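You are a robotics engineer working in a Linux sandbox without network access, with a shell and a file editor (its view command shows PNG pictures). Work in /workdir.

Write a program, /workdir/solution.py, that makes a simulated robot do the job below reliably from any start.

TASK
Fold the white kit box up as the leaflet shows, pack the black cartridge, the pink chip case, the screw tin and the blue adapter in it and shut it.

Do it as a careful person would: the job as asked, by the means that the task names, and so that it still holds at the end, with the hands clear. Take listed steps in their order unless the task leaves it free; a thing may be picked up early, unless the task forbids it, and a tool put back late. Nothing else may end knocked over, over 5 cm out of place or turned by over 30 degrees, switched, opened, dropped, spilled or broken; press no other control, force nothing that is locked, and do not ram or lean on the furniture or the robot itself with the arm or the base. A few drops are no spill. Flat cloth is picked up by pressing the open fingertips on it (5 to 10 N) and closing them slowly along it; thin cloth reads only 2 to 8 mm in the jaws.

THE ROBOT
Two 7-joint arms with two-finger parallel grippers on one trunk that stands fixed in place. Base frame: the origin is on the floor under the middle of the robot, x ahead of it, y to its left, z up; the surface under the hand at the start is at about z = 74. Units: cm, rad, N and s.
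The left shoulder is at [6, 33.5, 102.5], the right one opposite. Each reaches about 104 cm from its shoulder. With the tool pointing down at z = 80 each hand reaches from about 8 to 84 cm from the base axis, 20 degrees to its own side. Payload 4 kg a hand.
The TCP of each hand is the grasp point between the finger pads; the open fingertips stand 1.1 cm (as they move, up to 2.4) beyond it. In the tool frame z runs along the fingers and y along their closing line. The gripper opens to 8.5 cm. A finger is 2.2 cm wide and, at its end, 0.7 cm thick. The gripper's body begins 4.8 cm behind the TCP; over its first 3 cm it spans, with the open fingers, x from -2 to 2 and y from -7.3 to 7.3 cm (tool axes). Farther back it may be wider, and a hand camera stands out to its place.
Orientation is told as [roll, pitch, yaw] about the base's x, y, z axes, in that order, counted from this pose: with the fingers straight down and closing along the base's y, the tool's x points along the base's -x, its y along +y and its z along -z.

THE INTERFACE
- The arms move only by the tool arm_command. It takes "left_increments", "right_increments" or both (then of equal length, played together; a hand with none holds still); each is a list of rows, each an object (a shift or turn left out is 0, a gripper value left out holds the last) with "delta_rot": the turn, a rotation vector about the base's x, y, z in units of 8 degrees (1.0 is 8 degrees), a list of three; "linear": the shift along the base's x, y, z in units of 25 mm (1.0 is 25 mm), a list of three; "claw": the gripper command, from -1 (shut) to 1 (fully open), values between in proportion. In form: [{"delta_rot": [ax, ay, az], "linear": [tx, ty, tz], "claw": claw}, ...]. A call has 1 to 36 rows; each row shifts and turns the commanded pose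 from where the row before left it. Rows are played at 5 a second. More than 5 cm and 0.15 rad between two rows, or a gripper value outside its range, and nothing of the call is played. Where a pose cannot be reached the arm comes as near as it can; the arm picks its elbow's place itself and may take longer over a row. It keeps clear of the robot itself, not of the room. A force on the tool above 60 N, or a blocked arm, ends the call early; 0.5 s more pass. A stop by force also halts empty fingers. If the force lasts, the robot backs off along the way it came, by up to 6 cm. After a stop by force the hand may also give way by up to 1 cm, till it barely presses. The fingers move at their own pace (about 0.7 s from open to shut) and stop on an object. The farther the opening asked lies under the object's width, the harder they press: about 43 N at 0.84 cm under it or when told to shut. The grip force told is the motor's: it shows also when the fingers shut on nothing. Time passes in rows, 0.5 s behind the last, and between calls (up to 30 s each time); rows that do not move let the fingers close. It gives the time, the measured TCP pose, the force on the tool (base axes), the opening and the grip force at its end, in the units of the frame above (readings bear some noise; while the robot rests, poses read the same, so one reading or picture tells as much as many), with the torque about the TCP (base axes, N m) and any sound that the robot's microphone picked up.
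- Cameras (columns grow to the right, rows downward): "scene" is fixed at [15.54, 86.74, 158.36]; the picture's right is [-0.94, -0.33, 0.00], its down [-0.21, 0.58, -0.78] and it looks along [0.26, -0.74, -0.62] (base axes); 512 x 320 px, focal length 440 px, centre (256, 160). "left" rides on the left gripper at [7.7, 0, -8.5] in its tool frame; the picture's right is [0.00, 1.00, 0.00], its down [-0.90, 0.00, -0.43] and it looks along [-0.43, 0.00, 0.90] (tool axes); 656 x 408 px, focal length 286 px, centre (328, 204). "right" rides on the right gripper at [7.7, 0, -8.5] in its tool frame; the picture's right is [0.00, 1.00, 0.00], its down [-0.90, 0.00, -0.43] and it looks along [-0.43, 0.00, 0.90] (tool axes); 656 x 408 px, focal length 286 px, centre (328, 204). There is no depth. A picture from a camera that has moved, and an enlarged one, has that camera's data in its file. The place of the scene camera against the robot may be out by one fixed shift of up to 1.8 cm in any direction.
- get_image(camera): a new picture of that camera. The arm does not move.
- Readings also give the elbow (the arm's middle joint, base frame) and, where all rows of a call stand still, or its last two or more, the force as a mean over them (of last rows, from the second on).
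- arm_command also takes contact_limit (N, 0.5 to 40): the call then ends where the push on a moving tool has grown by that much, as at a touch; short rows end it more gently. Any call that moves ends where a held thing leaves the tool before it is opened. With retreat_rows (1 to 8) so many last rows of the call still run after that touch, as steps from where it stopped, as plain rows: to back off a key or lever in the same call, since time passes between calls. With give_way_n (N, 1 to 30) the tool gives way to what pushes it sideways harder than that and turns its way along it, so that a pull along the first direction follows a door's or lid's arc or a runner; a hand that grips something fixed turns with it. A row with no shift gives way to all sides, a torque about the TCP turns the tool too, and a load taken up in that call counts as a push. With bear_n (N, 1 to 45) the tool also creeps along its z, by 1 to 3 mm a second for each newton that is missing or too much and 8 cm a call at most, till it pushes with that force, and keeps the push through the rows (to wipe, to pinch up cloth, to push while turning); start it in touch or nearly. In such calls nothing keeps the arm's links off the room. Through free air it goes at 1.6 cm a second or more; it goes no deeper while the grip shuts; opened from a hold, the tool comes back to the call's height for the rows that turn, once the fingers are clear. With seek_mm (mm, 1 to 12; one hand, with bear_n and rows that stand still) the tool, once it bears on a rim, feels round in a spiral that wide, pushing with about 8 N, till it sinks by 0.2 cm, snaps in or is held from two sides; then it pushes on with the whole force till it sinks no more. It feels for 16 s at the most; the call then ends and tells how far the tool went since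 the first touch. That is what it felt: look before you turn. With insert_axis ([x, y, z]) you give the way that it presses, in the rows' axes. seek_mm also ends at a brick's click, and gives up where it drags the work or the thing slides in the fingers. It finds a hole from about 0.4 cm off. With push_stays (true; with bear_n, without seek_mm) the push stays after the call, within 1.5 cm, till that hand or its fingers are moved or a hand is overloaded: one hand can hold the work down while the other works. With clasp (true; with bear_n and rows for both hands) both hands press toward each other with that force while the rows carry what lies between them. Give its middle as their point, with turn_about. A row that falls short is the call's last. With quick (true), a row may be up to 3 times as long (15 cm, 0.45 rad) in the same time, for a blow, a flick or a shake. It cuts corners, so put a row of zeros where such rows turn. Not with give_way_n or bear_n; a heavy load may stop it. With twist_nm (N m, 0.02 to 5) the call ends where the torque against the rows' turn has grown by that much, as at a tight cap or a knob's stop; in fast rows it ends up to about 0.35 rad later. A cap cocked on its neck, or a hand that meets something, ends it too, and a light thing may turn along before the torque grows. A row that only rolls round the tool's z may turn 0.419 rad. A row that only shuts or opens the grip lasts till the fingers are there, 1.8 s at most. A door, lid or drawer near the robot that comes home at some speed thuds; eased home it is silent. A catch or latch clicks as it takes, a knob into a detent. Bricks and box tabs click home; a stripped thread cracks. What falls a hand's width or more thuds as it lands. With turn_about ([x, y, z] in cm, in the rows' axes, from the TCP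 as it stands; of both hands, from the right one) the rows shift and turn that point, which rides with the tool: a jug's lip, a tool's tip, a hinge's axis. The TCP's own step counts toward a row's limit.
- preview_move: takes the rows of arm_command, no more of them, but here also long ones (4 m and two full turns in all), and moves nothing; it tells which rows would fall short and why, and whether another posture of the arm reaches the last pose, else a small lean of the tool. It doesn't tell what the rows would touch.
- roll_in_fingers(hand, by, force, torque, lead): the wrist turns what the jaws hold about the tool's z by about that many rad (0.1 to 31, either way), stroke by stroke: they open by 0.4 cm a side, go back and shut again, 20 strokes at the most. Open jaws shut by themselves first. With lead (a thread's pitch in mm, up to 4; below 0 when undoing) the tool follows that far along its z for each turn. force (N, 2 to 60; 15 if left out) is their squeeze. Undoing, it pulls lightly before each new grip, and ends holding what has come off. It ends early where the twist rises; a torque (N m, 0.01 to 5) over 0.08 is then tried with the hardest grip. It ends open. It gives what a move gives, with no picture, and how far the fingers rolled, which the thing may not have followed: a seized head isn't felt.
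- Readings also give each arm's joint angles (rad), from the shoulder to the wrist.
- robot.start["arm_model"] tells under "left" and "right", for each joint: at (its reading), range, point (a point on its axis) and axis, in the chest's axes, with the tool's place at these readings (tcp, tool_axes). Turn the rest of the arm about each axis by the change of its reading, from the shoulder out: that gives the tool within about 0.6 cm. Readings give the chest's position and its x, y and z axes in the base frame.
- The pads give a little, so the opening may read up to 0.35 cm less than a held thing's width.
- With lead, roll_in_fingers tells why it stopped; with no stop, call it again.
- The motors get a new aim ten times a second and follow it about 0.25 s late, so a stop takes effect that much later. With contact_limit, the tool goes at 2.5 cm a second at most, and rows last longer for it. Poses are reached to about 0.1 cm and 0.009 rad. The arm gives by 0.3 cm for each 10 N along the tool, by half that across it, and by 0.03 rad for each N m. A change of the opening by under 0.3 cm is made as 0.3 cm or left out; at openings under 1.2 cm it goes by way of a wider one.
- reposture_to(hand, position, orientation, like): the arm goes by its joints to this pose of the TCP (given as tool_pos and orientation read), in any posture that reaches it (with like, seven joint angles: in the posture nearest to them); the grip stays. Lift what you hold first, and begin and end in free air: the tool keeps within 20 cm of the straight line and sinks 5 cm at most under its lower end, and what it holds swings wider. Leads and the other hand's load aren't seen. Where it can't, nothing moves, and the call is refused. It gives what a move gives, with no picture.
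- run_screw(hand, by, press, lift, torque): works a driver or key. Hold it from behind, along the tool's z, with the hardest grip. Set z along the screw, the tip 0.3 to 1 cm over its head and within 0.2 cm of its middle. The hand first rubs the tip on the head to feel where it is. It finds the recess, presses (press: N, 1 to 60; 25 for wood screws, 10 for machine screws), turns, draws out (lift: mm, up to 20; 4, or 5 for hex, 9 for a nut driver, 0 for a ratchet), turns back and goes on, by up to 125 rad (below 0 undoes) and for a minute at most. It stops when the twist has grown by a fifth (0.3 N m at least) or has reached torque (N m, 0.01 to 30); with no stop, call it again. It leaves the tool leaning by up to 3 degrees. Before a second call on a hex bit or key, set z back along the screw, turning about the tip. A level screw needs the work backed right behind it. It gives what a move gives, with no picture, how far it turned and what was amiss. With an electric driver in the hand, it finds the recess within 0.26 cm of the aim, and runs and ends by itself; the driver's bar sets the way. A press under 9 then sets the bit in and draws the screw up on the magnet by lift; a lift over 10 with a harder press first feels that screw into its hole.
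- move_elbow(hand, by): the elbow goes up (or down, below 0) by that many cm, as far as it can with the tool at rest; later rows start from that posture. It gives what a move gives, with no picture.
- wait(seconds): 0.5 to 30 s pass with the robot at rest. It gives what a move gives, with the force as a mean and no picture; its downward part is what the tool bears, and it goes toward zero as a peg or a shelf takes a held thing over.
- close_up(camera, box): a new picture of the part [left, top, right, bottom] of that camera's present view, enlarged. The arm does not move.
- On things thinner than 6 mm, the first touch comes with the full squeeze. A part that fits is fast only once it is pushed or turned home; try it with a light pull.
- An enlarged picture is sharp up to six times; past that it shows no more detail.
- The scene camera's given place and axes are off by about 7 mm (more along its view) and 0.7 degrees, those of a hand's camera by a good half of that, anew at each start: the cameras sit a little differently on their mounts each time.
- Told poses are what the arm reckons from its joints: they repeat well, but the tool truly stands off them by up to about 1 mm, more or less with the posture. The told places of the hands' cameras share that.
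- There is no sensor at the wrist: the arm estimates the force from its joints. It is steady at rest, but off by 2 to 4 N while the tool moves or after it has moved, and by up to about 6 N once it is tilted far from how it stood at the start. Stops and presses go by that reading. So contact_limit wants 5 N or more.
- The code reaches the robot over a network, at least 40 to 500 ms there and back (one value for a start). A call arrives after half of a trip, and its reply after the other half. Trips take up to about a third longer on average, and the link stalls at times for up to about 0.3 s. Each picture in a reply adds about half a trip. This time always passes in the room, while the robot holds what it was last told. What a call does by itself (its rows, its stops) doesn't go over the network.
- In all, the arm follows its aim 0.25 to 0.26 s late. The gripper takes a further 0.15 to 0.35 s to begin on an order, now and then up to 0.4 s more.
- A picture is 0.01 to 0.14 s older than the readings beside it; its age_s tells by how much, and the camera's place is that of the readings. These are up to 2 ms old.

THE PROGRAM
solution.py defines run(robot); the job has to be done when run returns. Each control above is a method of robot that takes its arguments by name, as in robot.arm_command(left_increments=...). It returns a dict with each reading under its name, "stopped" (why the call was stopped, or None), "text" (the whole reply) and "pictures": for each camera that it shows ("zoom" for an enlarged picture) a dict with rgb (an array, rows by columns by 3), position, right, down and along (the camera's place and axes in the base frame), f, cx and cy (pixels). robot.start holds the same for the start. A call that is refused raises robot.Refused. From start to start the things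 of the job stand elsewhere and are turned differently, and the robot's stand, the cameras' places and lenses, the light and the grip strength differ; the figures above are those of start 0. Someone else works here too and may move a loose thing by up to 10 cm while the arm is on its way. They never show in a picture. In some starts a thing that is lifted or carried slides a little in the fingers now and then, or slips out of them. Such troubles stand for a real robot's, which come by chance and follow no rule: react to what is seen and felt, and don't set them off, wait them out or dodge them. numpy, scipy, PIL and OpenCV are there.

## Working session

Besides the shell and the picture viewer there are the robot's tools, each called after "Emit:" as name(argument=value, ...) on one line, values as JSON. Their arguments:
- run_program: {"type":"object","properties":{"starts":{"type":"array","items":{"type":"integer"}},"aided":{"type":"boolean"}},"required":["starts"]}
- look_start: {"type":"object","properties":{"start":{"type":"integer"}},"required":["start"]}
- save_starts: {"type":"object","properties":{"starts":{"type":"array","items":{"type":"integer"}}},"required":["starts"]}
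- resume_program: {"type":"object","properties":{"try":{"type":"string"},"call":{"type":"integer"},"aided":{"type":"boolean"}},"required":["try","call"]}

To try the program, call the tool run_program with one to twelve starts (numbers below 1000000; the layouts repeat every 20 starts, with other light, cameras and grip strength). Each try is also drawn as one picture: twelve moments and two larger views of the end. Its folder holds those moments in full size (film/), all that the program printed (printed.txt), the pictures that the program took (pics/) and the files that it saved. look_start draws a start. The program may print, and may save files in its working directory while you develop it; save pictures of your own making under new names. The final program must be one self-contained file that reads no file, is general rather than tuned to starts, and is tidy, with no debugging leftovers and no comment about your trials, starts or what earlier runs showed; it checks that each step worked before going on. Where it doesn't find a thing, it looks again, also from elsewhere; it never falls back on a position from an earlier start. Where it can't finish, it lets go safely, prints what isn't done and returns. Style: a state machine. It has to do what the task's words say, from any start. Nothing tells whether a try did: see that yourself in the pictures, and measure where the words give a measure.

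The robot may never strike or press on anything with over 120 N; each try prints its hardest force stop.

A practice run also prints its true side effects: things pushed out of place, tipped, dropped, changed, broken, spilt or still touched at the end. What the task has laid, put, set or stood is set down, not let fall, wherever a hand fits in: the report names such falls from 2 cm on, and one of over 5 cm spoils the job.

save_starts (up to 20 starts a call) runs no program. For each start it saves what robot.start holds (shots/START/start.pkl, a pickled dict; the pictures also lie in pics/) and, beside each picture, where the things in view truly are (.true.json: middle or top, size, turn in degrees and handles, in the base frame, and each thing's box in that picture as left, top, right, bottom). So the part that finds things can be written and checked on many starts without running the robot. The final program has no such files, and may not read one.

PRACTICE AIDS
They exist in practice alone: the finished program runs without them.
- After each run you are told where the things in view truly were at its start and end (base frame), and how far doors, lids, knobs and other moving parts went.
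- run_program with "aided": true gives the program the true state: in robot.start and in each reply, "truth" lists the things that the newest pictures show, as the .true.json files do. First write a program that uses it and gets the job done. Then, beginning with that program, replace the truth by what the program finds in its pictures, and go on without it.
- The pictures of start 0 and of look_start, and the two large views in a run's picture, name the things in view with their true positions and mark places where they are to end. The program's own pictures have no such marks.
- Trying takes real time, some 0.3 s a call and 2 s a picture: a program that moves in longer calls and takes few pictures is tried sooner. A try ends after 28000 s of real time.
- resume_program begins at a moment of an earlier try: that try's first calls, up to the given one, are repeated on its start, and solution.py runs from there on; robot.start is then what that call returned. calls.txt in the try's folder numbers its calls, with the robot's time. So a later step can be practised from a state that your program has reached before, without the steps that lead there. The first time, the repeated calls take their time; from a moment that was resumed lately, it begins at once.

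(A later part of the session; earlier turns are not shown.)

```bash
cd /workdir && cat src/5_plan.py src/6_stance.py
```

```text
# ------------------------------------------------------------------------------------ planning

# A job for both hands on one line: the line's origin (u, v) and direction in the box frame, then the
# outermost poses (distance along the line, height, lean) of the pushing hand and of the holding one.
LINES = {'front wall': ((0, 0, 180), [(19.5, 0, 0), (3.2, 3, 0)], [(-4.5, 0, 20), (-6.2, 0, 20)]),
         'lid flap': ((FLAP_U, 0, 0), [(5.8, 0, 0), (5.8, 6, 0)], [(-9.5, 0, 20)]),
         'lid': ((0, 0, 0), [(30, 0, 0), (15.5, 2, 35), (15.3, 12, 25)], [(-7.8, 4, 30), (-10, 10, 20)]),
         'shutting': ((0, 0, 0), [(15.4, 4, 35), (18, 22, 0)], [(-7.8, 4, 30), (-10, 10, 20)])}
for _side in HANDS:
    LINES[_side + ' side'] = ((0, SIDE[_side] * FLOOR_V, SIDE[_side] * 90),
                              [(6.6, 0, 0), (4, 1, 10), (-3.5, 1, 10)], [(-9.2, 0, 25)])
    LINES[_side + ' lid wing'] = ((20, SIDE[_side] * LID_V, SIDE[_side] * 90), [(5.8, 0, 0), (-1, 2, 0)], [(-9.5, 0, 20)])
LID_LINES = ('left lid wing', 'right lid wing', 'lid flap', 'lid', 'shutting')


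def line_pose(box_pose, line, along, z, lean=0.0, across=0.0, facing=0.0):
    """The pose of a shut hand on a line, its camera standing out along it (or back, with facing 180)."""
    box_pose = np.asarray(box_pose, float)
    point = placed(box_pose, placed(line, (along, across, z)))
    azimuth = box_pose[..., 2] + line[2] + facing
    return np.concatenate([point, np.stack([azimuth, lean + 0 * azimuth, 0 * azimuth], -1)], -1)


def effort(box_pose, name):
    """How awkward a job is with the left hand pushing, and with the right."""
    line, pushing, holding = LINES[name]
    pushing = [line_pose(box_pose, line, *key) for key in pushing]
    holding = [line_pose(box_pose, line, *key, facing=180) for key in holding]
    costs = []
    for hand in HANDS:
        crossing = SIDE[hand] * (wrist_of(holding[0])[..., 1] - wrist_of(pushing[0])[..., 1])
        costs.append(np.max([strain(hand, pose) for pose in pushing], 0)
                     + np.max([strain(OTHER[hand], pose) for pose in holding], 0)
                     + 0.2 * np.maximum(crossing - 4, 0) + 0.002 * crossing)
    return np.array(costs)


# Areas are lists of rectangles (u from, u to, half width).
TRAY_AREA = [(-11, 13, 10.3)]
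LID_AREA = [(12, 25, 12.5), (25, 29.5, 8.5)]
BLANK_AREA = [(-17.5, 13, 13.5)] + LID_AREA
SIDE_FINGER_AREA = [(-1.8, 1.8, 16.6)]
FRONT_FINGER_AREA = [(-20.3, -16, 2)]
LID_FINGER_AREA = [(5, 15, 12.5), (18.2, 21.8, 15.4), (29, 33, 2.2)]
HAND_AREA = [(-6, 1, 18), (29, 36, 4)]      # to be kept clear of things that are not the job's


def footprint(box):
    return TRAY_AREA + LID_AREA * int(box.lid_down()) if box.front_locked() else BLANK_AREA


def area_points(area, spacing=2.0):
    grids = [np.meshgrid(np.linspace(first, last, int((last - first) / spacing) + 2),
                         np.linspace(-half, half, int(2 * half / spacing) + 2)) for first, last, half in area]
    return np.concatenate([np.stack(grid, -1).reshape(-1, 2) for grid in grids])


def area_distance(area, points):
    """From points (u, v) to the nearest of an area's rectangles."""
    u, v = points[..., 0], np.abs(points[..., 1])
    return np.min([np.hypot(np.maximum(np.maximum(first - u, u - last), 0), np.maximum(v - half, 0))
                   for first, last, half in area], 0)


def part_outline(name, pose):
    """Points round a part's top; its pose's turn is the direction of its length."""
    width, size, height = PARTS[name][0]
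    ring = heading(np.arange(0, 361, 45.0))
    if name != ROUND_PART:
        ring = np.round(ring)
    return placed(pose, along_path(np.c_[ring * [size / 2, width / 2], np.full(9, height)], 1.0))


def in_the_way(name, part, box, goal, finger_area):
    """Whether a part lies where the box slides to its goal, or where the fingers then work."""
    outline = part_outline(name, part)

    def touches(area, pose):
        return area_distance(area, local(pose[..., None, :], outline)).min(-1) < 0.1
    slides = length(goal - box.pose) > 0
    passed = [touches(footprint(box), box.pose + share * (goal - box.pose)) & slides for share in (0.25, 0.5, 0.75, 1)]
    return np.any(passed + [touches(area, goal) for area in [finger_area] if area], 0)


def plan_box_pose(box, lines, finger_area, parts, table):
    """The pose nearest to the box's own in which these lines are in easy reach and have room."""
    slack = 1.0 if box.front_locked() else 2.5
    if all(effort(box.pose, name).min() < slack for name in lines):
        return box.pose
    steps = np.meshgrid(np.arange(-20, 12.1, 1.0), np.arange(-16, 16.1, 2.0), np.arange(-50, 50.1, 5.0))
    steps = np.stack(steps, -1).reshape(-1, 3)
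    goals = box.pose + steps
    stays = length(steps) == 0
    cost = 0.1 * length(steps[:, :2]) + 0.02 * np.abs(steps[:, 2]) - 3 * stays
    cost += 3 * sum(np.maximum(effort(goals, name).min(0) - slack * stays, 0) for name in lines)
    feet = box.points()
    feet = feet[feet[:, 2] < 0.5][::6, :2]
    cost += 5 * np.maximum(table.front - placed(goals[:, None], feet)[..., 0].min(1), 0) * ~stays
    cost += sum(4.0 * in_the_way(name, part, box, goals, finger_area) for name, part in parts.items())
    best = np.union1d(np.argsort(cost)[:1500], np.flatnonzero(stays))
    covered = [(goals[best], footprint(box) + HAND_AREA[:1 + box.lid_down()] * int(box.front_locked())),
               (box.pose + steps[best] / 2, footprint(box))]
    cost = cost[best] + sum(0.7 * table.taken(placed(poses[:, None], area_points(area))).sum(1) for poses, area in covered)
    return goals[best[cost.argmin()]]


def awkwardness(hand, poses):
    return np.max(strain(hand, poses) + 0.05 * np.maximum(35 - roll_room(hand, poses), 0))


def plan_slide(box, goal):
    """The hand that takes the box by a wall, its poses on the way to the goal, and its opening when shut."""
    if box.front_locked():
        walls, gap = [(FRONT_RIM[0], 0, 90)], 0.85
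    else:
        walls, gap = [(0, SIDE[side] * FLOOR_V, 0) for side in HANDS], 0.1
    poses = np.linspace(box.pose, goal, 6)
    options = [(hand, line_pose(poses, wall, 0, 2.6, facing=facing)) for hand in HANDS for wall in walls for facing in (0, 180)]
    hand, path = min(options, key=lambda option: awkwardness(*option) - 0.002 * SIDE[option[0]] * option[1][0, 1])
    path[:, 5] = 3.8
    return hand, path, gap


def clearance(poses, points, held=0.0):
    """Least room between these points and an upright hand that comes down into each of these poses.

    `held` is the length of a part between the fingers.
    """
    poses = np.atleast_2d(poses)[:, None]
    x, y = np.moveaxis(local(poses[..., [0, 1, 3]], points), -1, 0)
    y, half, rise = np.abs(y), poses[..., 5] / 2, points[:, 2] - poses[..., 2]
    # from which height on, x from and to, half width
    solids = [(-0.1, -FINGER, FINGER, half + 1.3), (2.8, -2, 2, half + 2.3), (5.5, -2, 2, 7.3), (10, -5.3, 10.3, 4.6)]
    solids += [(-0.7, -held / 2, held / 2, half + 0.45)] * (held > 0)
    room = [np.where(rise > z, np.maximum(np.maximum(first - x, x - last), y - wide), 99) for z, first, last, wide in solids]
    return np.min(room, (0, 2))


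def obstacles(name, parts, box):
    return np.concatenate([placed(box.pose, box.points())]
                          + [part_outline(other, part) for other, part in parts.items() if other != name])


def plan_way(name, parts, box, grip, goal):
    """The lowest way on which a held part gets from its place to a point, and the room on that way."""
    points = obstacles(name, parts, box)
    u, v = local(box.pose, grip)
    corners = [[]] + [[placed(box.pose, (u, np.sign(v) * max(abs(v), wide)))] for wide in (15, 20)]
    ways = [[altered(grip, x=x, y=y, z=grip[2] + lift) for x, y in [grip[:2]] + corner + [goal]]
            for lift in (1.0, 2.7) for corner in corners]
    rooms = [min(clearance(along_path(way, 2)[1:], points, PARTS[name][0][1]).min(), 0.8) for way in ways]
    return ways[np.argmax(rooms)], max(rooms)


def gate_for(part, box):
    """The spot beside the box from which a part is lifted over the wall."""
    return placed(box.pose, (-2.5, 14.5 * np.sign(local(box.pose, part)[1])))


def plan_grip(name, parts, box, goal, for_packing):
    """The best way to take a part that is to go to a point: (cost, hand, pose, width gripped)."""
    part, size = parts[name], PARTS[name][0]
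    points = obstacles(name, parts, box)
    options = []
    for offset in range(0, 360, 30 if name == ROUND_PART else 180 if for_packing else 90):
        width = size[offset // 90 % 2]
        grips = [np.r_[part[:2], GRIP_HEIGHT, part[2] + offset, 0, width + spare] for spare in (2.2, 1.3)]
        rooms = np.minimum(clearance(grips, points), 0.6)
        grip = grips[rooms.argmax()]
        way, room = plan_way(name, parts, box, altered(grip, gap=width - 0.9), goal)
        for hand, lean in product(HANDS, (0,) if for_packing else (0, -15, -30, 15)):
            tilt = np.array([0, 0, FINGER * abs(sin(lean)), 0, lean, 0])
            cost = 10 * (0.6 - rooms.max()) + 5 * (0.8 - room) + awkwardness(hand, way + tilt) + 0.1 * abs(lean)
            cost += 0.02 * max(SIDE[hand] * (box.pose[1] - part[1]), 0) + 0.001 * abs(wrap(grip[3] - box.pose[2] - 180))
            options.append((cost, hand, grip + tilt, width))
    return min(options, key=lambda option: option[0])


def follow_part(grip, name, part):
    """A planned grip, moved to where the part is now seen."""
    turn = 0 if name == ROUND_PART else wrap(part[2] - grip[3], 90)
    return altered(grip, x=part[0], y=part[1], azimuth=grip[3] + turn)


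def plan_slot(name, parts, box):
    """The part's place in the box: its own, or the nearest one with room if that is taken."""
    (width, size, _), slot = PARTS[name]
    offsets = np.stack(np.meshgrid(np.arange(-7, 7.1, 0.25), np.arange(-8, 8.1, 0.25)), -1).reshape(-1, 2)
    spots = slot + offsets
    spots = spots[(np.abs(spots[:, 0] - 0.3) + size / 2 < 6.2) & (np.abs(spots[:, 1]) + width / 2 < 5.6)]
    poses = np.c_[placed(box.pose, spots), np.tile([GRIP_HEIGHT + CARD, box.pose[2] + 180, 0, width], (len(spots), 1))]
    others = [part_outline(other, part) for other, part in parts.items() if other != name]
    room = clearance(poses, np.concatenate(others), size) if others else 1
    return spots[np.argmin(length(spots - slot) + 10 * np.maximum(0.6 - room, 0))]


def plan_parking(name, parts, table, box, goal):
    """The nearest free spot for a part, clear of the work that is still to come."""
    offsets = np.stack(np.meshgrid(*[np.arange(-30, 30.1, 1.0)] * 2), -1).reshape(-1, 2)
    spots = parts[name][:2] + offsets
    fingers = LID_FINGER_AREA + (SIDE_FINGER_AREA + FRONT_FINGER_AREA) * (not box.front_locked())
    room = [area_distance(footprint(box), local(pose, spots)) for pose in np.linspace(box.pose, goal, 5)]
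    room += [area_distance(fingers, local(goal, spots)), spots[:, 0] - table.front + 1]
    room += [length(spots - part[:2]) - 5 for other, part in parts.items() if other != name]
    cost = length(offsets) + 30 * np.maximum(4.5 - np.min(room, 0), 0)
    cost += 10 * table.taken(spots[:, None] + area_points([(-4, 4, 4)])).sum(1)
    cost += 20 * (local(goal, spots)[:, 1] * local(box.pose, parts[name])[1] < 0)
    cost += 10 * np.min([strain(hand, np.c_[spots + [2, 0], np.zeros((len(spots), 4))]) for hand in HANDS], 0)
    return spots[cost.argmin()]


# ------------------------------------------------------------------------------------- folding

HOVER = 12.0            # fingertips travel at this height while the lid is down
HIGH_HOVER = 22.0       # and at this one while it is up


def rim(size, angle):
    """(along, z) of a panel's outer face, `size` from its crease, at this angle."""
    return size * heading(angle) + CARD / 2 * heading(angle - 90) + [0, CARD / 2]


class Stance:
    """Both hands, shut, on a line across a crease: one pushes from outside, one holds the box.

    A hand is led by the lower edge of the face that it turns to the other hand, through points
    (distance along the line, height, lean, distance to the left of the line).
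    """

    def __init__(self, arms, box, name):
        self.arms, self.box, self.line = arms, box, LINES[name][0]
        self.pusher = HANDS[effort(box.pose, name).argmin()]
        self.holder = OTHER[self.pusher]
        self.frame = box.pose.copy()
        self.shift = self.ground = 0.0      # what the pusher has felt of the true edge and table
        self.hold = self.idle = None

    @property
    def outward(self):
        return np.r_[heading(self.frame[2] + self.line[2]), 0]

    def pose(self, hand, along, z, lean=0.0, across=0.0):
        sign = 1 if hand == self.pusher else -1
        z = max(z - FINGER * sin(lean), FINGER * abs(sin(lean)) - 0.03) + self.ground * (sign > 0)
        return line_pose(self.frame, self.line, along + self.shift + sign * FINGER * cos(lean), z, lean, across,
                         90 - 90 * sign)

    def lead(self, hand, points, step=0.6, dwell=0.0):
        self.arms.move({hand: [self.pose(hand, *point) for point in points]}, step, dwell)

    def push(self, points, counter=0.0, step=0.6, dwell=0.0):
        """Lead the pusher, while the holder bears `counter` cm against it to keep the box in place."""
        holds = [self.hold + np.r_[amount * self.outward, 0, 0, 0] for amount in np.broadcast_to(counter, len(points))]
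        self.arms.move({self.pusher: [self.pose(self.pusher, *point) for point in points], self.holder: holds}, step, dwell)

    def lag(self):
        """How far the pusher is kept outside the place that it was sent to."""
        return (self.arms.tip(self.pusher) - self.arms.pose[self.pusher][:3]) @ self.outward

    def load(self, hand):
        return self.arms.force(hand) - self.idle[hand]

    def approach(self, pusher_at, holder_at, height=HOVER):
        goals = {self.pusher: self.pose(self.pusher, pusher_at, height), self.holder: self.pose(self.holder, holder_at, height)}
        self.arms.travel(goals, height, np.mean([goal[1] for goal in goals.values()]))

    def descend(self, pusher_point, holder_point):
        """Come down to these points, in the box's frame as it has last been seen."""
        self.frame = self.box.pose.copy()
        paths = {hand: [self.pose(hand, *point)] for hand, point in ((self.pusher, pusher_point), (self.holder, holder_point))}
        self.arms.move({hand: [altered(path[0], z=path[0][2] + 4)] for hand, path in paths.items()}, step=3.0)
        if self.arms.move(paths, step=0.5, dwell=0.2, touch=14):
            raise Trouble('a hand met something on its way down')
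        self.idle = {hand: self.arms.force(hand) for hand in HANDS}

    def bear_down(self, force, pusher_at=None):
        """Press the box onto the table with the holder; the pusher feels for the table meanwhile."""
        now = self.arms.pose[self.holder]
        touching = CARD + FINGER * sin(now[4])
        self.hold = altered(now, z=touching - force / 19)
        paths = {self.holder: [self.hold]}
        if pusher_at is not None:
            paths[self.pusher] = [altered(self.pose(self.pusher, pusher_at, 0), z=-0.3)]
        self.arms.move(paths, step=0.5, dwell=0.4)
        felt = self.load(self.holder)[2]
        if felt < 0.4 * force:
            raise Trouble('the holding hand does not bear on the box')
        self.hold[2] = touching - force / 19 * np.clip(force / felt, 0.75, 1.5)
        if pusher_at is not None:
            self.ground = min(self.arms.tip(self.pusher)[2], 0.15)
            if self.arms.tip(self.pusher)[2] > 0.3:
                raise Trouble('the pushing hand stands on something')

    def feel_edge(self, edge):
        """Slide the pusher against the blank's edge and take over where it really is."""
        for depth in (0.7, 1.3):
            self.push([(edge + 0.8, 0), (edge - depth, 0)], [0, 0.4], step=0.4, dwell=0.2)
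            if self.lag() > 0.35:
                self.shift += self.lag() - depth
                return
        raise Trouble('the edge of the blank is not where it was seen')

    def lift_edge(self, crease, size, angle, depth, dwell):
        """Press against the edge of a flat panel and take it up by friction. Tells whether it was felt to the end."""
        self.push([(crease + size - depth, 0)], 0.55 * depth, step=0.4, dwell=0.2)
        self.push([rim(size, a) + [crease - depth, -0.05] for a in np.linspace(0, angle, 9)[1:]], 0.5 * depth,
                  step=0.5, dwell=dwell)
        carried = self.lag() > 0.3
        self.push([rim(size, 0.8 * angle) + [crease + 0.2, 0], rim(size, 0.4 * angle) + [crease + 1.1, 0],
                   (crease + size + 1.1, 0)], step=0.9)
        return carried

    def fold(self, size, angle, over, dwell, depth):
        """Fold a panel up from its present angle, and so far over that it springs back to its place."""
        if angle < 12:
            self.feel_edge(size)
            self.lift_edge(0, size, 40, depth, 0.8)
            angle = 16
        low = size * sin(16)
        angles = np.linspace(min(angle, 85), 90, 8)
        firm = np.interp(angles, [30, 70], [1.0, 0.4])
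        start = rim(size, angles[0]) - [0, low]
        self.push([start + [0.6, 0]] + [rim(size, a) - [f, low] for a, f in zip(angles, firm)], np.r_[0, firm / 2])
        self.push([rim(size - low, a) for a in np.linspace(100, over, 6)], dwell=dwell)
        self.push([rim(size - low, a) for a in np.linspace(over, 100, 4)] + [(2.8, size - 0.7), (2.8, 8)], step=1.2)

    def fold_ear(self, end, side_angle):
        """Swing in the ear at one end (1 or -1) of a standing side."""
        def behind(angle, height=1.45):
            reach, normal = np.interp(angle, [60, 130], [4.3, 3.7]), np.abs(heading(angle))
            clear = CARD / 2 + max(normal @ [FINGER, 0.65], normal @ [0.72, 1.25])
            along = 1.3 * cos(side_angle) - reach * sin(angle) + clear * cos(angle)
            return along - FINGER, height, 8, end * (EAR_U + reach * cos(angle) + clear * sin(angle))
        self.push([behind(-25, 8), behind(-25, 8), behind(-25, 2)], step=3.5)
        self.push([behind(a) for a in np.linspace(0, 147, 11)], step=1.3, dwell=2.4)
        self.push([behind(a) for a in np.linspace(125, 50, 4)] + [behind(50, 8)], step=2.2)

    def curl_front_wall(self):
        """Raise the front wall, with its inner half curled over ahead of it."""
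        size = WALL + WALL_TOP + INNER_WALL
        self.feel_edge(FLOOR_U + size)
        if not any(self.lift_edge(FLOOR_U, size, 24, depth, 1.6) for depth in (1.4, 1.7, 2.0)):
            raise Trouble('the edge of the front wall slips off the finger')
        self.push([(FLOOR_U + size, 0), (FLOOR_U + size - 0.8, 0)], [0, 0.5], step=0.4, dwell=0.2)
        # front wall's angle, curl, reach on the inner wall, depth of the push
        keys = [(0, 20, 2.0, 0.9), (0, 30, 2.4, 0.9), (0, 40, 2.6, 0.9), (0, 50, 2.6, 0.9), (2, 60, 2.6, 0.7),
                (4, 70, 2.6, 0.7), (8, 78, 2.6, 0.7), (15, 80, 2.6, 0.5), (25, 82, 2.6, 0.5), (35, 84, 2.6, 0.5),
                (45, 85, 2.6, 0.2), (55, 86, 2.6, 0.2), (65, 87, 2.6, 0.2), (75, 88, 2.6, 0.2)]
        for group in (keys[:4], keys[4:7], keys[7:10], keys[10:]):
            depth = group[0][3]
            self.push([np.array(curl_point(*key[:3])) - [depth, 0] for key in group], 0.7 * (depth - 0.2), dwell=0.2)

    def lock_front_wall(self):
        """Turn the inner wall down over the ears and draw it forward until its tabs snap in."""
        def draw(points, counter, step, dwell):
            self.push([(along - 2 * FINGER, z, -lean) for along, z, lean in points], -counter, step, dwell)
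        draw([(7.2, 5.2, 0), (7.2, 4.3, 0)], 0, 0.5, 0.4)
        draw([(7.2, 4.45, 0), (4.7, 4.4, 0), (4.3, 3.2, 0), (4.4, 2.0, 0)], 0.1, 0.6, 0.2)
        self.hold[2] -= 0.45
        draw([(4.9, 1.1, 0), (5.4, 0.7, 0)], 0.6, 0.5, 0.8)
        for point, counter in (((6.2, 0.65, 4), 0.9), ((7.0, 0.6, 8), 1.2), ((7.8, 0.7, 8), 1.5), ((8.3, 0.7, 8), 1.7),
                               ((8.8, 0.7, 8), 1.8)):
            draw([point], counter, 0.3, 0.6)
        self.hold[2] += 0.45
        draw([(5.5, 0.7, 8)], 0.3, 0.5, 0.2)
        draw([(5.0, 7.0, 0), (8.1, 5.5, 0)], 0.3, 1.0, 0.2)
        draw([(8.1, 3.8, 0)], 0.3, 0.3, 0.6)
        draw([(8.1, 8.0, 0)], 0.0, 1.0, 0.0)

    def brace(self):
        """Set the holder on the front wall's rim, so that the tray neither slides nor tips."""
        self.lead(self.holder, [(-6.85, 4.95, 30), (-6.35, 3.95, 30)], step=0.5, dwell=0.4)
        if self.load(self.holder)[2] < 8:
            raise Trouble('the bracing hand has missed the front wall')

    def release_brace(self):
        self.lead(self.holder, [(-7.25, 5.15, 30), (-8.5, 7.0, 25), (-10, HOVER, 10)], step=1.0)

    def raise_lid(self):
        """Lift the lid by its edge, then crease its own fold and the back wall's from behind."""
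        def go(points, step=0.6, dwell=0.0):
            self.lead(self.pusher, [(*point, lean) for point, lean in points], step, dwell)

        def edge(angle, lean, drop, depth=0.0):
            return lid_point(0.15 * angle, 0.85 * angle, LID + 0.15) - drop * heading(90 - lean) - [depth, 0], lean
        go([((FLAP_U + 3, 0), 0), ((FLAP_U - 0.3, 0), 0)], dwell=0.2)
        go([edge(angle, 0, 0.3, 0.5) for angle in (5, 10, 15, 20, 25)], 0.7)
        go([edge(35, 0, 0.4, 0.4), edge(45, 5, 0.6, 0.3)], 0.7)
        go([edge(52, 15, 1.5), edge(60, 28, 1.8)] + [(lid_point(8, lid, 12), 35) for lid in (62, 69)], 1.0, 0.2)
        go([(lid_point(back, 76 - back, reach), 35) for back, reach in ((6, 9), (4, 6), (2, 3), (1, 1.3))], 1.0, 0.2)
        go([(lid_point(back, lid, 1.3) - [0.3, 0], 35) for back, lid in ((10, 68), (20, 62), (30, 58), (42, 55), (55, 52))],
           dwell=1.6)
        go([(lid_point(35, 45, 1.3), 35), ((12.6, 3), 35), ((12.6, 1.3), 35)], 0.8)
        go([(lid_point(back, 0, -0.8) - [0.5, 0], lean) for back, lean in ((30, 35), (45, 35), (60, 30), (75, 20), (90, 10))],
           dwell=3.0)
        go([(lid_point(70, 0, -0.8), 20), (lid_point(50, 0, -0.8), 35), ((16, 4), 35), ((17, 12), 20)], 1.0)

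    def bring_lid_over(self, back, lid):
        """Push the lid over next to its crease until the back wall stands, and bear on that corner."""
        def go(points, step=0.6, dwell=0.0):
            self.lead(self.pusher, [(*point, lean) for point, lean in points], step, dwell)
        go([(lid_point(back, lid, 1) + [2, 0.3], 35), (lid_point(back, lid + 6, 1), 35)], 0.8)
        keys = ((55, 48, 0.3, 35), (62, 48, 0.3, 32), (70, 48, 0.3, 30), (80, 52, 0.4, 30), (90, 52, 0.4, 30))
        go([(lid_point(b, max(l, lid), 1) - [depth, 0], lean) for b, l, depth, lean in keys if b > back], dwell=0.4)
        go([(lid_point(90, 60, 1) - [0.7, 1.0], 30)], 0.4, 0.4)

    def tuck_flap(self):
        """With the holder, bend the flap in behind the front wall and press the lid down."""
        def on_flap(lid, flap, depth, lean):
            return (*(flap_point(lid, flap, 1.7) + [depth, 0]), lean)
        first = on_flap(62, 53, 0, 20)
        self.lead(self.holder, [np.add(first, [-1, 2, 0]), first], 0.8, 0.2)
        self.lead(self.holder, [on_flap(63, 70, 0.1, 20), on_flap(66, 88, 0.1, 20)], 0.4, 0.2)
        self.lead(self.holder, [on_flap(71, 102, 0.25, 15)], 0.4, 0.2)
        self.lead(self.holder, [on_flap(76, 102, 0.25, 10), on_flap(81, 98, 0.25, 10)], 0.4, 0.2)
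        self.lead(self.holder, [(-7.5, 5.6, 10), (-7.5, 9, 10)])
        self.lead(self.holder, [(-3.5, 9), (-3.5, 6), (-3.5, 4.2)], dwell=2.0)
        self.lead(self.pusher, [(7, 6.5, 30), (8, HOVER, 15)], 0.8, 0.4)
        self.lead(self.holder, [(-3.5, 7), (-6, HOVER)])
```

```bash
cd /workdir && cat src/7_job.py src/stub.py src/dev.py; cat mont.py maps.py v/dry.py
```

```text
# ------------------------------------------------------------------------------------- the job

class Job:
    """The state machine. Each state does its step and names the next; `decide` goes by what is seen."""

    ATTEMPTS = {'move a part aside': 10, 'fold a side': 7, 'fold ears': 6, 'roll the front wall': 4, 'slide the box': 6,
                'fold a wing': 6, 'fold the flap': 4, 'raise the lid': 4, 'pack a part': 16, 'shut the lid': 4,
                'survey': 8, 'recover': 16}
    # For each step: the lines that have to be in reach, and where the fingers need room.
    NEEDS = {'fold a side': ((), SIDE_FINGER_AREA), 'fold ears': ((), []),
             'roll the front wall': (['front wall'], FRONT_FINGER_AREA), 'fold a wing': (LID_LINES, LID_FINGER_AREA),
             'fold the flap': (LID_LINES[2:], LID_FINGER_AREA), 'raise the lid': (LID_LINES[3:], LID_FINGER_AREA),
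             'pack a part': (['shutting'], []), 'shut the lid': (['shutting'], [])}

    def __init__(self, robot):
        self.arms = Arms(robot)
        self.box = Box()
        self.eyes = Eyes(robot, self.arms, self.box)
        self.parts = self.eyes.parts
        self.subject = None         # the panel, side, part or goal that the present state works on
        self.held = None            # (hand, part, width) while a part is in the fingers
        self.tried = dict.fromkeys(self.ATTEMPTS, 0)
        self.states = {'survey': self.survey, 'decide': self.decide, 'recover': self.recover,
                       'move a part aside': self.move_aside, 'fold a side': self.fold_side, 'fold ears': self.fold_ears,
                       'roll the front wall': self.roll_front_wall, 'slide the box': self.slide_box,
                       'fold a wing': self.fold_wing, 'fold the flap': self.fold_flap, 'raise the lid': self.raise_lid,
                       'pack a part': self.pack, 'shut the lid': self.shut}

    def run(self):
        state = 'survey'
        while state != 'done':
            if state in self.tried:
                self.tried[state] += 1
                if self.tried[state] > self.ATTEMPTS[state]:
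                    return self.give_up(state)
            try:
                state = self.states[state]()
            except Trouble as trouble:
                print(f'{state}: {trouble}')
                state = 'survey' if state == 'recover' else 'recover'
        self.arms.lift(HIGH_HOVER)
        print('The box is folded, packed and shut.')

    # ---- what is seen, and what follows from it

    @property
    def height(self):
        return HIGH_HOVER if self.box.top() > HOVER - 3 else HOVER

    def packed(self, name):
        return name in self.parts and np.all(np.abs(local(self.box.pose, self.parts[name])) < [6.5, 8])

    def loose_parts(self):
        return {name: part for name, part in self.parts.items() if not self.packed(name)}

    def survey(self):
        self.arms.lift(HIGH_HOVER)
        self.eyes.survey()
        return 'decide'

    def recover(self):
        self.let_go()
        self.arms.lift(self.height)
        self.eyes.look(PANELS)
        return 'decide'

    def next_step(self):
        """The first step of the leaflet that is still to be done, and its subject."""
        angle, box = self.box.angle, self.box
        if not box.front_locked():
            for side in HANDS:
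                if angle[side + ' side'] < 72:
                    return 'fold a side', side
            for side in HANDS[::-1]:
                if min(angle[side + ' front ear'], angle[side + ' back ear']) < 68:
                    return 'fold ears', side
            return 'roll the front wall', None
        if box.lid_down():
            for side in HANDS:
                if angle[side + ' lid wing'] < 84:
                    return 'fold a wing', side
            if angle['lid flap'] < 44:
                return 'fold the flap', None
        if angle['back wall'] < 38:
            return 'raise the lid', None
        for name in PARTS:
            if not self.packed(name):
                return 'pack a part', name
        return 'done' if box.is_shut() else 'shut the lid', None

    def decide(self):
        """Choose the next step, but first make room for it and bring the box within reach."""
        state, self.subject = self.next_step()
        if state == 'done':
            return state
        lines, finger_area = self.NEEDS[state]
        box, loose = self.box, self.loose_parts()
        goal = plan_box_pose(box, lines, finger_area, loose, self.eyes.table)
        blocking = [name for name, part in loose.items() if in_the_way(name, part, box, goal, finger_area)]
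        if state == 'pack a part' and self.subject in loose:
            gate = gate_for(loose[self.subject], box)
            costs = [plan_grip(self.subject, self.parts, box, gate, packing)[0] for packing in (True, False)]
            blocking += [self.subject] * int(costs[0] > max(costs[1] + 1, 3.5))
        if blocking:
            self.subject = blocking[0], goal
            return 'move a part aside'
        if length(goal - box.pose) > 0:
            self.subject = goal
            return 'slide the box'
        return state

    def confirm(self, pose, shift=1.5, hands=HANDS):
        """Look whether the box still lies where it was taken to be."""
        self.eyes.look(hands=hands)
        if length(self.box.pose[:2] - pose[:2]) > shift or abs(wrap(self.box.pose[2] - pose[2])) > 4 * shift:
            raise Trouble('the box is no longer where it was')

    # ---- folding

    def take_stance(self, name, pusher_at, holder_at, lean, force, pusher_z=0.0):
        stance = Stance(self.arms, self.box, name)
        stance.approach(pusher_at, holder_at)
        self.confirm(stance.frame)
        stance.descend((pusher_at, max(pusher_z, 1.0)), (holder_at, 1.8, lean))
        stance.bear_down(force, None if pusher_z else pusher_at)
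        self.confirm(stance.frame, 0.8, [stance.pusher])
        return stance

    def leave(self, expected):
        """Lift both hands and look at the creases that have been worked on."""
        self.arms.lift(HOVER)
        self.box.angle.update(expected)
        self.eyes.look(expected)
        return 'decide'

    def fold_side(self):
        name = self.subject + ' side'
        stance = self.take_stance(name, SIDE_HEIGHT + 1, -8.2, 25, 28)
        stance.fold(SIDE_HEIGHT, self.box.angle[name], over=157, dwell=4.0, depth=1.5)
        return self.leave({name: 82})

    def fold_ears(self):
        side = self.subject
        stance = self.take_stance(side + ' side', 3.0, -8.2, 25, 22, pusher_z=6.0)
        for end, ear in ((SIDE[side], ' front ear'), (-SIDE[side], ' back ear')):
            if self.box.angle[side + ear] < 68:
                stance.fold_ear(end, self.box.angle[side + ' side'])
        return self.leave({side + ' side': 80, side + ' front ear': 82, side + ' back ear': 82})

    def roll_front_wall(self):
        stance = self.take_stance('front wall', FLOOR_U + WALL + WALL_TOP + INNER_WALL + 1, -3.5, 20, 28)
        stance.curl_front_wall()
        stance.lock_front_wall()
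        return self.leave(LOCKED)

    def fold_wing(self):
        name = self.subject + ' lid wing'
        stance = self.take_stance(name, WING + 1, -8.5, 20, 24)
        stance.fold(WING, self.box.angle[name], over=172, dwell=3.0, depth=1.3)
        return self.leave({name: 94})

    def fold_flap(self):
        """The flap is creased only lightly: its spring against the front wall keeps the lid shut."""
        stance = self.take_stance('lid flap', FLAP + 1, -8.5, 20, 24)
        stance.fold(FLAP, self.box.angle['lid flap'], over=102, dwell=0.2, depth=1.3)
        return self.leave({'lid flap': 53})

    def raise_lid(self):
        stance = Stance(self.arms, self.box, 'lid')
        stance.approach(FLAP_U + 3.4, -6.85)
        self.confirm(stance.frame)
        stance.descend((FLAP_U + 3.4, 1.0), (-6.85, 6.1, 30))
        stance.brace()
        stance.raise_lid()
        stance.release_brace()
        return self.leave({'back wall': 47, 'lid': 36})

    def shut(self):
        stance = Stance(self.arms, self.box, 'shutting')
        stance.approach(17, -8, HIGH_HOVER)
        self.confirm(stance.frame)
        stance.descend((14.5, 4.6, 35), (-6.85, 6.1, 30))
        stance.brace()
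        self.confirm(stance.frame, 0.8, [stance.holder])
        stance.bring_lid_over(self.box.angle['back wall'], self.box.angle['lid'])
        stance.release_brace()
        stance.tuck_flap()
        return self.leave(SHUT)

    def slide_box(self):
        """Take the box by a standing wall and slide it over the table."""
        arms, start = self.arms, self.box.pose.copy()
        hand, path, gap = plan_slide(self.box, self.subject)
        arms.travel({hand: altered(path[0], z=self.height)}, self.height, start[1])
        self.confirm(start, 0.8)
        if arms.move({hand: [path[0]]}, step=0.5, touch=10):
            raise Trouble('the fingers met something on their way down')
        arms.set_gap(hand, gap)
        arms.move({hand: [altered(pose, gap=gap) for pose in path]}, step=1.0, turn=2.5, dwell=0.4)
        arms.set_gap(hand, path[-1][5])
        arms.lift(self.height)
        self.box.pose = np.array(self.subject)
        self.eyes.look()
        return 'decide'

    # ---- the parts

    def pick(self, name, goal, for_packing):
        """Go to a part, look at it once more from close by, take it and bring it low over the table to a point."""
        arms, height = self.arms, self.height
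        _, hand, grip, width = plan_grip(name, self.parts, self.box, goal, for_packing)
        arms.travel({hand: altered(grip, z=height)}, height, self.box.pose[1])
        arms.move({hand: [altered(grip, z=7.0)]}, dwell=0.2)
        self.eyes.look(hands=[hand])
        if name not in self.parts:
            raise Trouble(f'the {name} is not in sight')
        planned, grip = grip, follow_part(grip, name, self.parts[name])
        if length(grip[:2] - planned[:2]) > 2 or abs(wrap(grip[3] - planned[3])) > 15:
            raise Trouble(f'the {name} is no longer where it was')
        arms.move({hand: [altered(grip, z=3.8)]}, step=2.0)
        if arms.move({hand: [grip]}, step=0.5, touch=10):
            raise Trouble(f'the fingers came down on something beside the {name}')
        arms.set_gap(hand, width - 1.0)
        self.held = hand, name, width
        self.eyes.note_hold(hand, name)
        self.carry(plan_way(name, self.parts, self.box, arms.pose[hand], goal)[0])
        return hand

    def carry(self, path):
        hand, name, width = self.held
        if self.arms.gap(hand) > width - 0.6:
            self.arms.move({hand: path}, step=2.0, dwell=0.2)
        if abs(self.arms.gap(hand) - width + 0.1) > 0.4:
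            raise Trouble(f'the {name} is not in the fingers')

    def set_down(self):
        """Lower what is held until it bears, open the fingers a little and draw them out."""
        arms, (hand, name, width) = self.arms, self.held
        pose = arms.pose[hand]
        self.parts[name] = np.r_[pose[:2], pose[3] + 90 * (width > PARTS[name][0][0])]
        if arms.gap(hand) > width - 0.6:
            lowest = GRIP_HEIGHT + FINGER * abs(sin(pose[4])) + CARD * self.packed(name) - 0.2
            arms.move({hand: [altered(pose, z=lowest)]}, step=0.5, dwell=0.2, touch=8, exact=False)
            arms.set_gap(hand, max(arms.gap(hand), width) + 0.8)
        self.held = None
        arms.move({hand: [altered(arms.pose[hand], z=max(arms.pose[hand][2], 3.5))]}, step=1.0, exact=False)

    def move_aside(self):
        name, goal = self.subject
        hand = self.pick(name, plan_parking(name, self.parts, self.eyes.table, self.box, goal), False)
        self.set_down()
        return self.look_back(hand)

    def pack(self):
        name, arms, box = self.subject, self.arms, self.box
        if name not in self.parts:
            print(f'The {name} is not in sight.')
            return 'survey'
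        hand = self.pick(name, gate_for(self.parts[name], box), True)
        gate = arms.pose[hand]
        turn = arms.roll_to(hand, altered(gate, azimuth=box.pose[2] + 180))
        self.carry([altered(gate, azimuth=gate[3] + share * turn) for share in (0.5, 1)])
        self.confirm(box.pose.copy(), 3, [hand])
        if self.eyes.has_slid(hand):
            raise Trouble(f'the {name} has slid in the fingers')
        slot = placed(box.pose, plan_slot(name, self.parts, box))
        over = altered(arms.pose[hand], z=GRIP_HEIGHT + FRONT_RIM[1] + 0.6)
        self.carry([over, altered(over, x=slot[0], y=slot[1], azimuth=box.pose[2] + 180)])
        self.confirm(box.pose.copy(), 0.7, [hand])
        self.set_down()
        return self.look_back(hand)

    def look_back(self, hand):
        self.arms.lift(self.height, [hand])
        self.eyes.look(hands=[hand])
        return 'decide'

    # ---- the end

    def let_go(self):
        """Set down whatever a hand holds, and open a hand that is shut on the box."""
        if self.held:
            self.set_down()
        for hand in HANDS:
            if 0 < self.arms.pose[hand][5] < 1:
                self.arms.set_gap(hand, 3.0)

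    def give_up(self, state):
        try:
            self.let_go()
            self.arms.lift(HIGH_HOVER)
        except Trouble as trouble:
            print(f'The hands could not be drawn back: {trouble}')
        if self.box.pose is None:
            print('Not done: the box was not found, so nothing is folded, packed or shut.')
            return
        missing = [name for name in PARTS if not self.packed(name)]
        print(f"Not done: gave up at '{state}'. The next step would be to {self.next_step()[0]}; "
              f"not packed: {', '.join(missing) or 'nothing'}; the lid is {'' if self.box.is_shut() else 'not '}shut.")


def run(robot):
    Job(robot).run()
class StubTable:
    front = None
    def taken(s, p): return (p[..., 1] < s.y) | (p[..., 0] > s.front + 53)

class Eyes:
    def __init__(s, robot, arms, box):
        s.robot, s.arms, s.box, s.parts, s.table = robot, arms, box, {}, StubTable()
    def sync(s):
        T = TRUTH; b = T['box']
        yaw = b['yaw'] + 90.
        if s.box.pose is not None: yaw = s.box.pose[2] + wrap(yaw - s.box.pose[2])
        s.box.pose = np.array([*b['centre'][:2], yaw])
        for n in PANELS:
            if n in T: s.box.angle[n] = T[n]['now']
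        for n in PARTS:
            if n in T: s.parts[n] = np.array([*T[n]['centre'][:2], T[n]['yaw'] + 90.])
    def look(s, creases=(), hands=HANDS):
        for h in hands: s.robot.get_image(camera=h)
        s.sync()
    def survey(s):
        s.robot.get_image(camera='scene')
        for x, y, az, lean in ((36, 20, 180, 0), (56, 20, 0, -10), (48, 22, 90, 0)):
            s.arms.travel({h: (x, SIDE[h] * y, 24, SIDE[h] * az, lean, 0) for h in HANDS}, 24, 0)
            s.look()
        if s.table.front is None:
            s.table.front = placed(s.box.pose, s.box.points())[:, 0].min()
            s.table.y = TRUTH['fire button']['centre'][1] + 4 if 'fire button' in TRUTH else -38
    def note_hold(s, hand, name):
        s.robot.get_image(camera=hand); s.name = name; s.dz = TRUTH[name]['centre'][2] - s.arms.tip(hand)[2]
    def has_slid(s, hand): return abs(TRUTH[s.name]['centre'][2] - s.arms.tip(hand)[2] - s.dz) > 0.3
# ---------------- dev logging
import pickle, time
TRUTH = {}; LOG = []; DEV = {'n': 0, 'last': {}, 'verbose': VERBOSE}
AB = {'left side':'SL','right side':'SR','left front ear':'fl','right front ear':'fr','left back ear':'bl','right back ear':'br','front wall':'F','wall top':'T','inner wall':'I','back wall':'B','lid':'L','left lid wing':'wl','right lid wing':'wr','lid flap':'fp'}
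def take_truth(r):
    for t in r.get('truth') or []:
        TRUTH[t['name'].replace('white kit box', '').strip() or 'box'] = t
def changes(key='last'):
    last = DEV.setdefault(key, {}); o = ''
    for n, a in AB.items():
        if n in TRUTH and abs(TRUTH[n]['now'] - last.get(n, 0)) > 1.5:
            last[n] = TRUTH[n]['now']; o += f' {a}={last[n]:.0f}'
    for n in ['box'] + list(PARTS):
        if n in TRUTH:
            t = TRUTH[n]; q = np.r_[t['centre'], t['yaw'] / 5, t.get('tilt', 0) / 5]
            if n not in last or np.abs(q - last[n]).max() > 0.35:
                last[n] = q; o += f" {n.split()[0]}({q[0]:.1f} {q[1]:.1f} {q[2]-74:.1f} y{wrap(t['yaw']+90):.0f}" + (f" t{t['tilt']}" if t.get('tilt') else '') + ')'
    return o
def note(*a): DEV['file'].write(' '.join(map(str, a)) + '\n'); DEV['file'].flush()
class Spy:
    def __init__(s, robot):
        s.r = robot; s.Refused = robot.Refused; s.start = robot.start
        if 'left_tool_pos' not in s.start: s.start = robot.wait(seconds=0.5)
        take_truth(robot.start); s.keep('start', s.start, {})
    def keep(s, name, r, k):
        e = {a: b for a, b in r.items() if a not in ('pictures', 'arm_model')}
        e.update(wall=time.time(), call=DEV['n'], what=name, state=DEV.get('state'), pictures={c: {a: b for a, b in p.items() if a != 'rgb'} for c, p in r.get('pictures', {}).items()})
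        LOG.append(e)
    def __getattr__(s, name):
        def f(**k):
            DEV['n'] += 1
            r = getattr(s.r, name)(**k); take_truth(r); s.keep(name, r, k)
            if name == 'arm_command':
                o = f"#{DEV['n']}"; job = DEV.get('job'); P = job.box.pose if job and job.box.pose is not None else np.zeros(3)
                for h in HANDS:
                    if h + '_increments' in k:
                        ax = Rotation.from_euler('xyz', r[h + '_orientation']).as_matrix() @ TOOL_DOWN
                        p = np.array(r[h + '_tool_pos']) + ax[:, 2] * tip_beyond_tcp(r[h + '_grip_width']); q = local(P, p); F = local(P * [0, 0, 1], r[h + '_force'])
                        o += f" {h[0].upper()}[{q[0]:.1f} {q[1]:.1f} {p[2]-74:.2f}|{F[0]:.0f} {F[1]:.0f} {r[h + '_force'][2]:.0f}" + (f"|w{r[h + '_grip_width']} {r[h + '_grip_force']:.0f}N" if r[h + '_grip_width'] > .05 else '') + (f"|j7 {np.degrees(r[h + '_joint angles'][6]):.0f}" if p[2] > 84 else '') + ']'
                ex = [l for l in r['text'].split('\n') if l and not l.startswith(('clock', 'left_', 'right_', 'chest', 'left joints', 'right joints', 'stops so far', 'truth'))]
                note(o, changes(), *(['  !', str(ex)[:300]] if ex else []))
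            elif (c := changes()): note(f"#{DEV['n']} {name}", c)
            return r
        return f
def run(robot):
    DEV['file'] = open('log.txt', 'w')
    job = DEV['job'] = Job(Spy(robot))
    def wrapped(name, f):
        def g():
            DEV['state'] = name
            if name != 'decide': note(f"== {name} {job.subject if isinstance(job.subject, str) else np.round(job.subject, 1) if isinstance(job.subject, np.ndarray) else job.subject and job.subject[0]} #{DEV['n']} t={job.arms.reading['clock']:.0f}")
            if STOP and STOP(job, name): raise SystemExit
            try: return f()
            except Trouble as t: note('!! ', t); raise
            finally:
                if name != 'decide' and VERBOSE: print(f"#{DEV['n']} {name}:{changes('state')}" if False else f"#{DEV['n']} {name}:{changes('st')}")
        return g
    job.states = {n: wrapped(n, f) for n, f in job.states.items()}
    try: job.run()
    except SystemExit: pass
    finally:
        pickle.dump(LOG, open('log.pkl', 'wb')); print('calls', DEV['n'], 'clock', job.arms.reading['clock'])
import sys,glob
from PIL import Image
# mont.py run pattern [cols] [scale] [from] [to]
d=glob.glob(f'runs/{sys.argv[1]}_*')[0]; fs=sorted(glob.glob(d+'/pics/*'+sys.argv[2]+'.png'))
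c=int(sys.argv[3]) if len(sys.argv)>3 else 2; k=float(sys.argv[4]) if len(sys.argv)>4 else 1
if len(sys.argv)>5: fs=fs[int(sys.argv[5]):int(sys.argv[6]) if len(sys.argv)>6 else None]
w,h=int(656*k),int(408*k)
W=Image.new('RGB',(w*c,h*((len(fs)+c-1)//c)))
for j,n in enumerate(fs):
    im=Image.open(n); s=min(w/im.width,h/im.height); W.paste(im.resize((int(im.width*s),int(im.height*s)),Image.LANCZOS),(w*(j%c),h*(j//c)))
W.save('v/a.png'); print([f.split('/')[-1] for f in fs])
import json,glob,numpy as np,cv2,pickle
from lsim import PAN
def truth(n):
    T={}
    for f in glob.glob(f'shots/{n}/pics/*.true.json'):
        d=json.load(open(f)); d=d if isinstance(d,list) else d.get('things',d)
        for t in d: T[t['name']]=t
    return T
if __name__=='__main__':
  ims=[]
  for n in range(20):
    T=truth(n); k=3.0; im=np.full((240,330,3),255,'u1'); P=lambda p:(int(165-k*p[1]),int(290-k*p[0]))
    b=T.get('white kit box')
    if b is None: print(n,'no box',list(T)); ims.append(im); continue
    th=np.radians(b['yaw']+90); R=np.array([[np.cos(th),-np.sin(th)],[np.sin(th),np.cos(th)]])
    for x in (20,40,60,80): cv2.line(im,P((x,-60)),P((x,60)),(220,220,220))
    cv2.line(im,P((0,0)),P((100,0)),(220,220,220))
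    for v in PAN.values():
        for o in v[3]: cv2.polylines(im,[np.array([P(R@q+b['centre'][:2]) for q in o])],1,(0,0,0))
    for m,t in T.items():
        if 'white kit' in m or 'size' not in t: continue
        a=np.radians(t.get('yaw',0)); Q=np.array([[np.cos(a),-np.sin(a)],[np.sin(a),np.cos(a)]]); s=np.array(t['size'][:2])/2
        c={'black cartridge':(0,0,0),'pink chip case':(200,100,255),'screw tin':(120,120,120),'blue adapter':(255,0,0)}.get(m)
        q=np.array([P(Q@(s*e)+t['centre'][:2]) for e in ((1,1),(1,-1),(-1,-1),(-1,1))])
        cv2.fillPoly(im,[q],c) if c else cv2.polylines(im,[q],1,(0,160,0))
    cv2.putText(im,f"{n} ({b['centre'][0]:.0f},{b['centre'][1]:.0f}) {np.degrees(th):.0f}",(2,14),0,.5,(0,0,255)); cv2.rectangle(im,(0,0),(329,239),(0,0,0)); ims.append(im)
  cv2.imwrite('v/a.png',np.vstack([np.hstack(ims[i:i+4]) for i in range(0,20,4)]))
  s=pickle.load(open('shots/0/start.pkl','rb')); print(s['arm_model'])
"kinematic dry run: checks code paths only"
import sys; sys.path.insert(0,'.')
from solution import *
import solution
from maps import truth
np.set_printoptions(precision=1,suppress=True,linewidth=200)
import time
for n in range(20):
    t=truth(n); b=t['white kit box']; box=Box(); box.pose=np.array([*b['centre'][:2],b['yaw']+90.]); parts={k:np.array([*t[k]['centre'][:2],t[k]['yaw']+90.]) for k in PARTS if k in t}
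    tb=StubTable(); tb.front=placed(box.pose,box.points())[:,0].min(); tb.y=t['fire button']['centre'][1]+4 if 'fire button' in t else -38
    o=f'{n} {box.pose}'; t0=time.time()
    for state,ang in (('fold a side',{}),('roll the front wall',{'left side':80,'right side':80,'left front ear':82,'right front ear':82,'left back ear':82,'right back ear':82}),('fold a wing',LOCKED),('fold the flap',{'left lid wing':94,'right lid wing':94}),('pack a part',{'lid flap':53,'back wall':47,'lid':36})):
        box.angle.update(ang); lines,fa=Job.NEEDS[state]
        for it in range(5):
            goal=plan_box_pose(box,lines,fa,parts,tb) if lines else box.pose
            bl=[k for k,p in parts.items() if in_the_way(k,p,box,goal,fa)]
            if bl:
                k=bl[0]; sp=plan_parking(k,parts,tb,box,goal); c=plan_grip(k,parts,box,sp,False); o+=f' | park {k[:4]} {sp-parts[k][:2]} c{c[0]:.1f}'; parts[k][:2]=sp
            elif length(goal-box.pose)>0:
                h,p,g=plan_slide(box,goal); o+=f' | {state[:9]} slide {goal} {h[0]} {awkwardness(h,p):.1f}'; box.pose=goal
            else: break
    for k in PARTS:
        if k in parts:
            c=plan_grip(k,parts,box,gate_for(parts[k],box),True); sl=plan_slot(k,parts,box); parts[k]=np.r_[placed(box.pose,sl),box.pose[2]]; o+=f' {c[1][0]}{c[0]:.1f}'+('' if np.allclose(sl,PARTS[k][1]) else f'{sl}')
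    print(o,'%.1fs'%(time.time()-t0))
```

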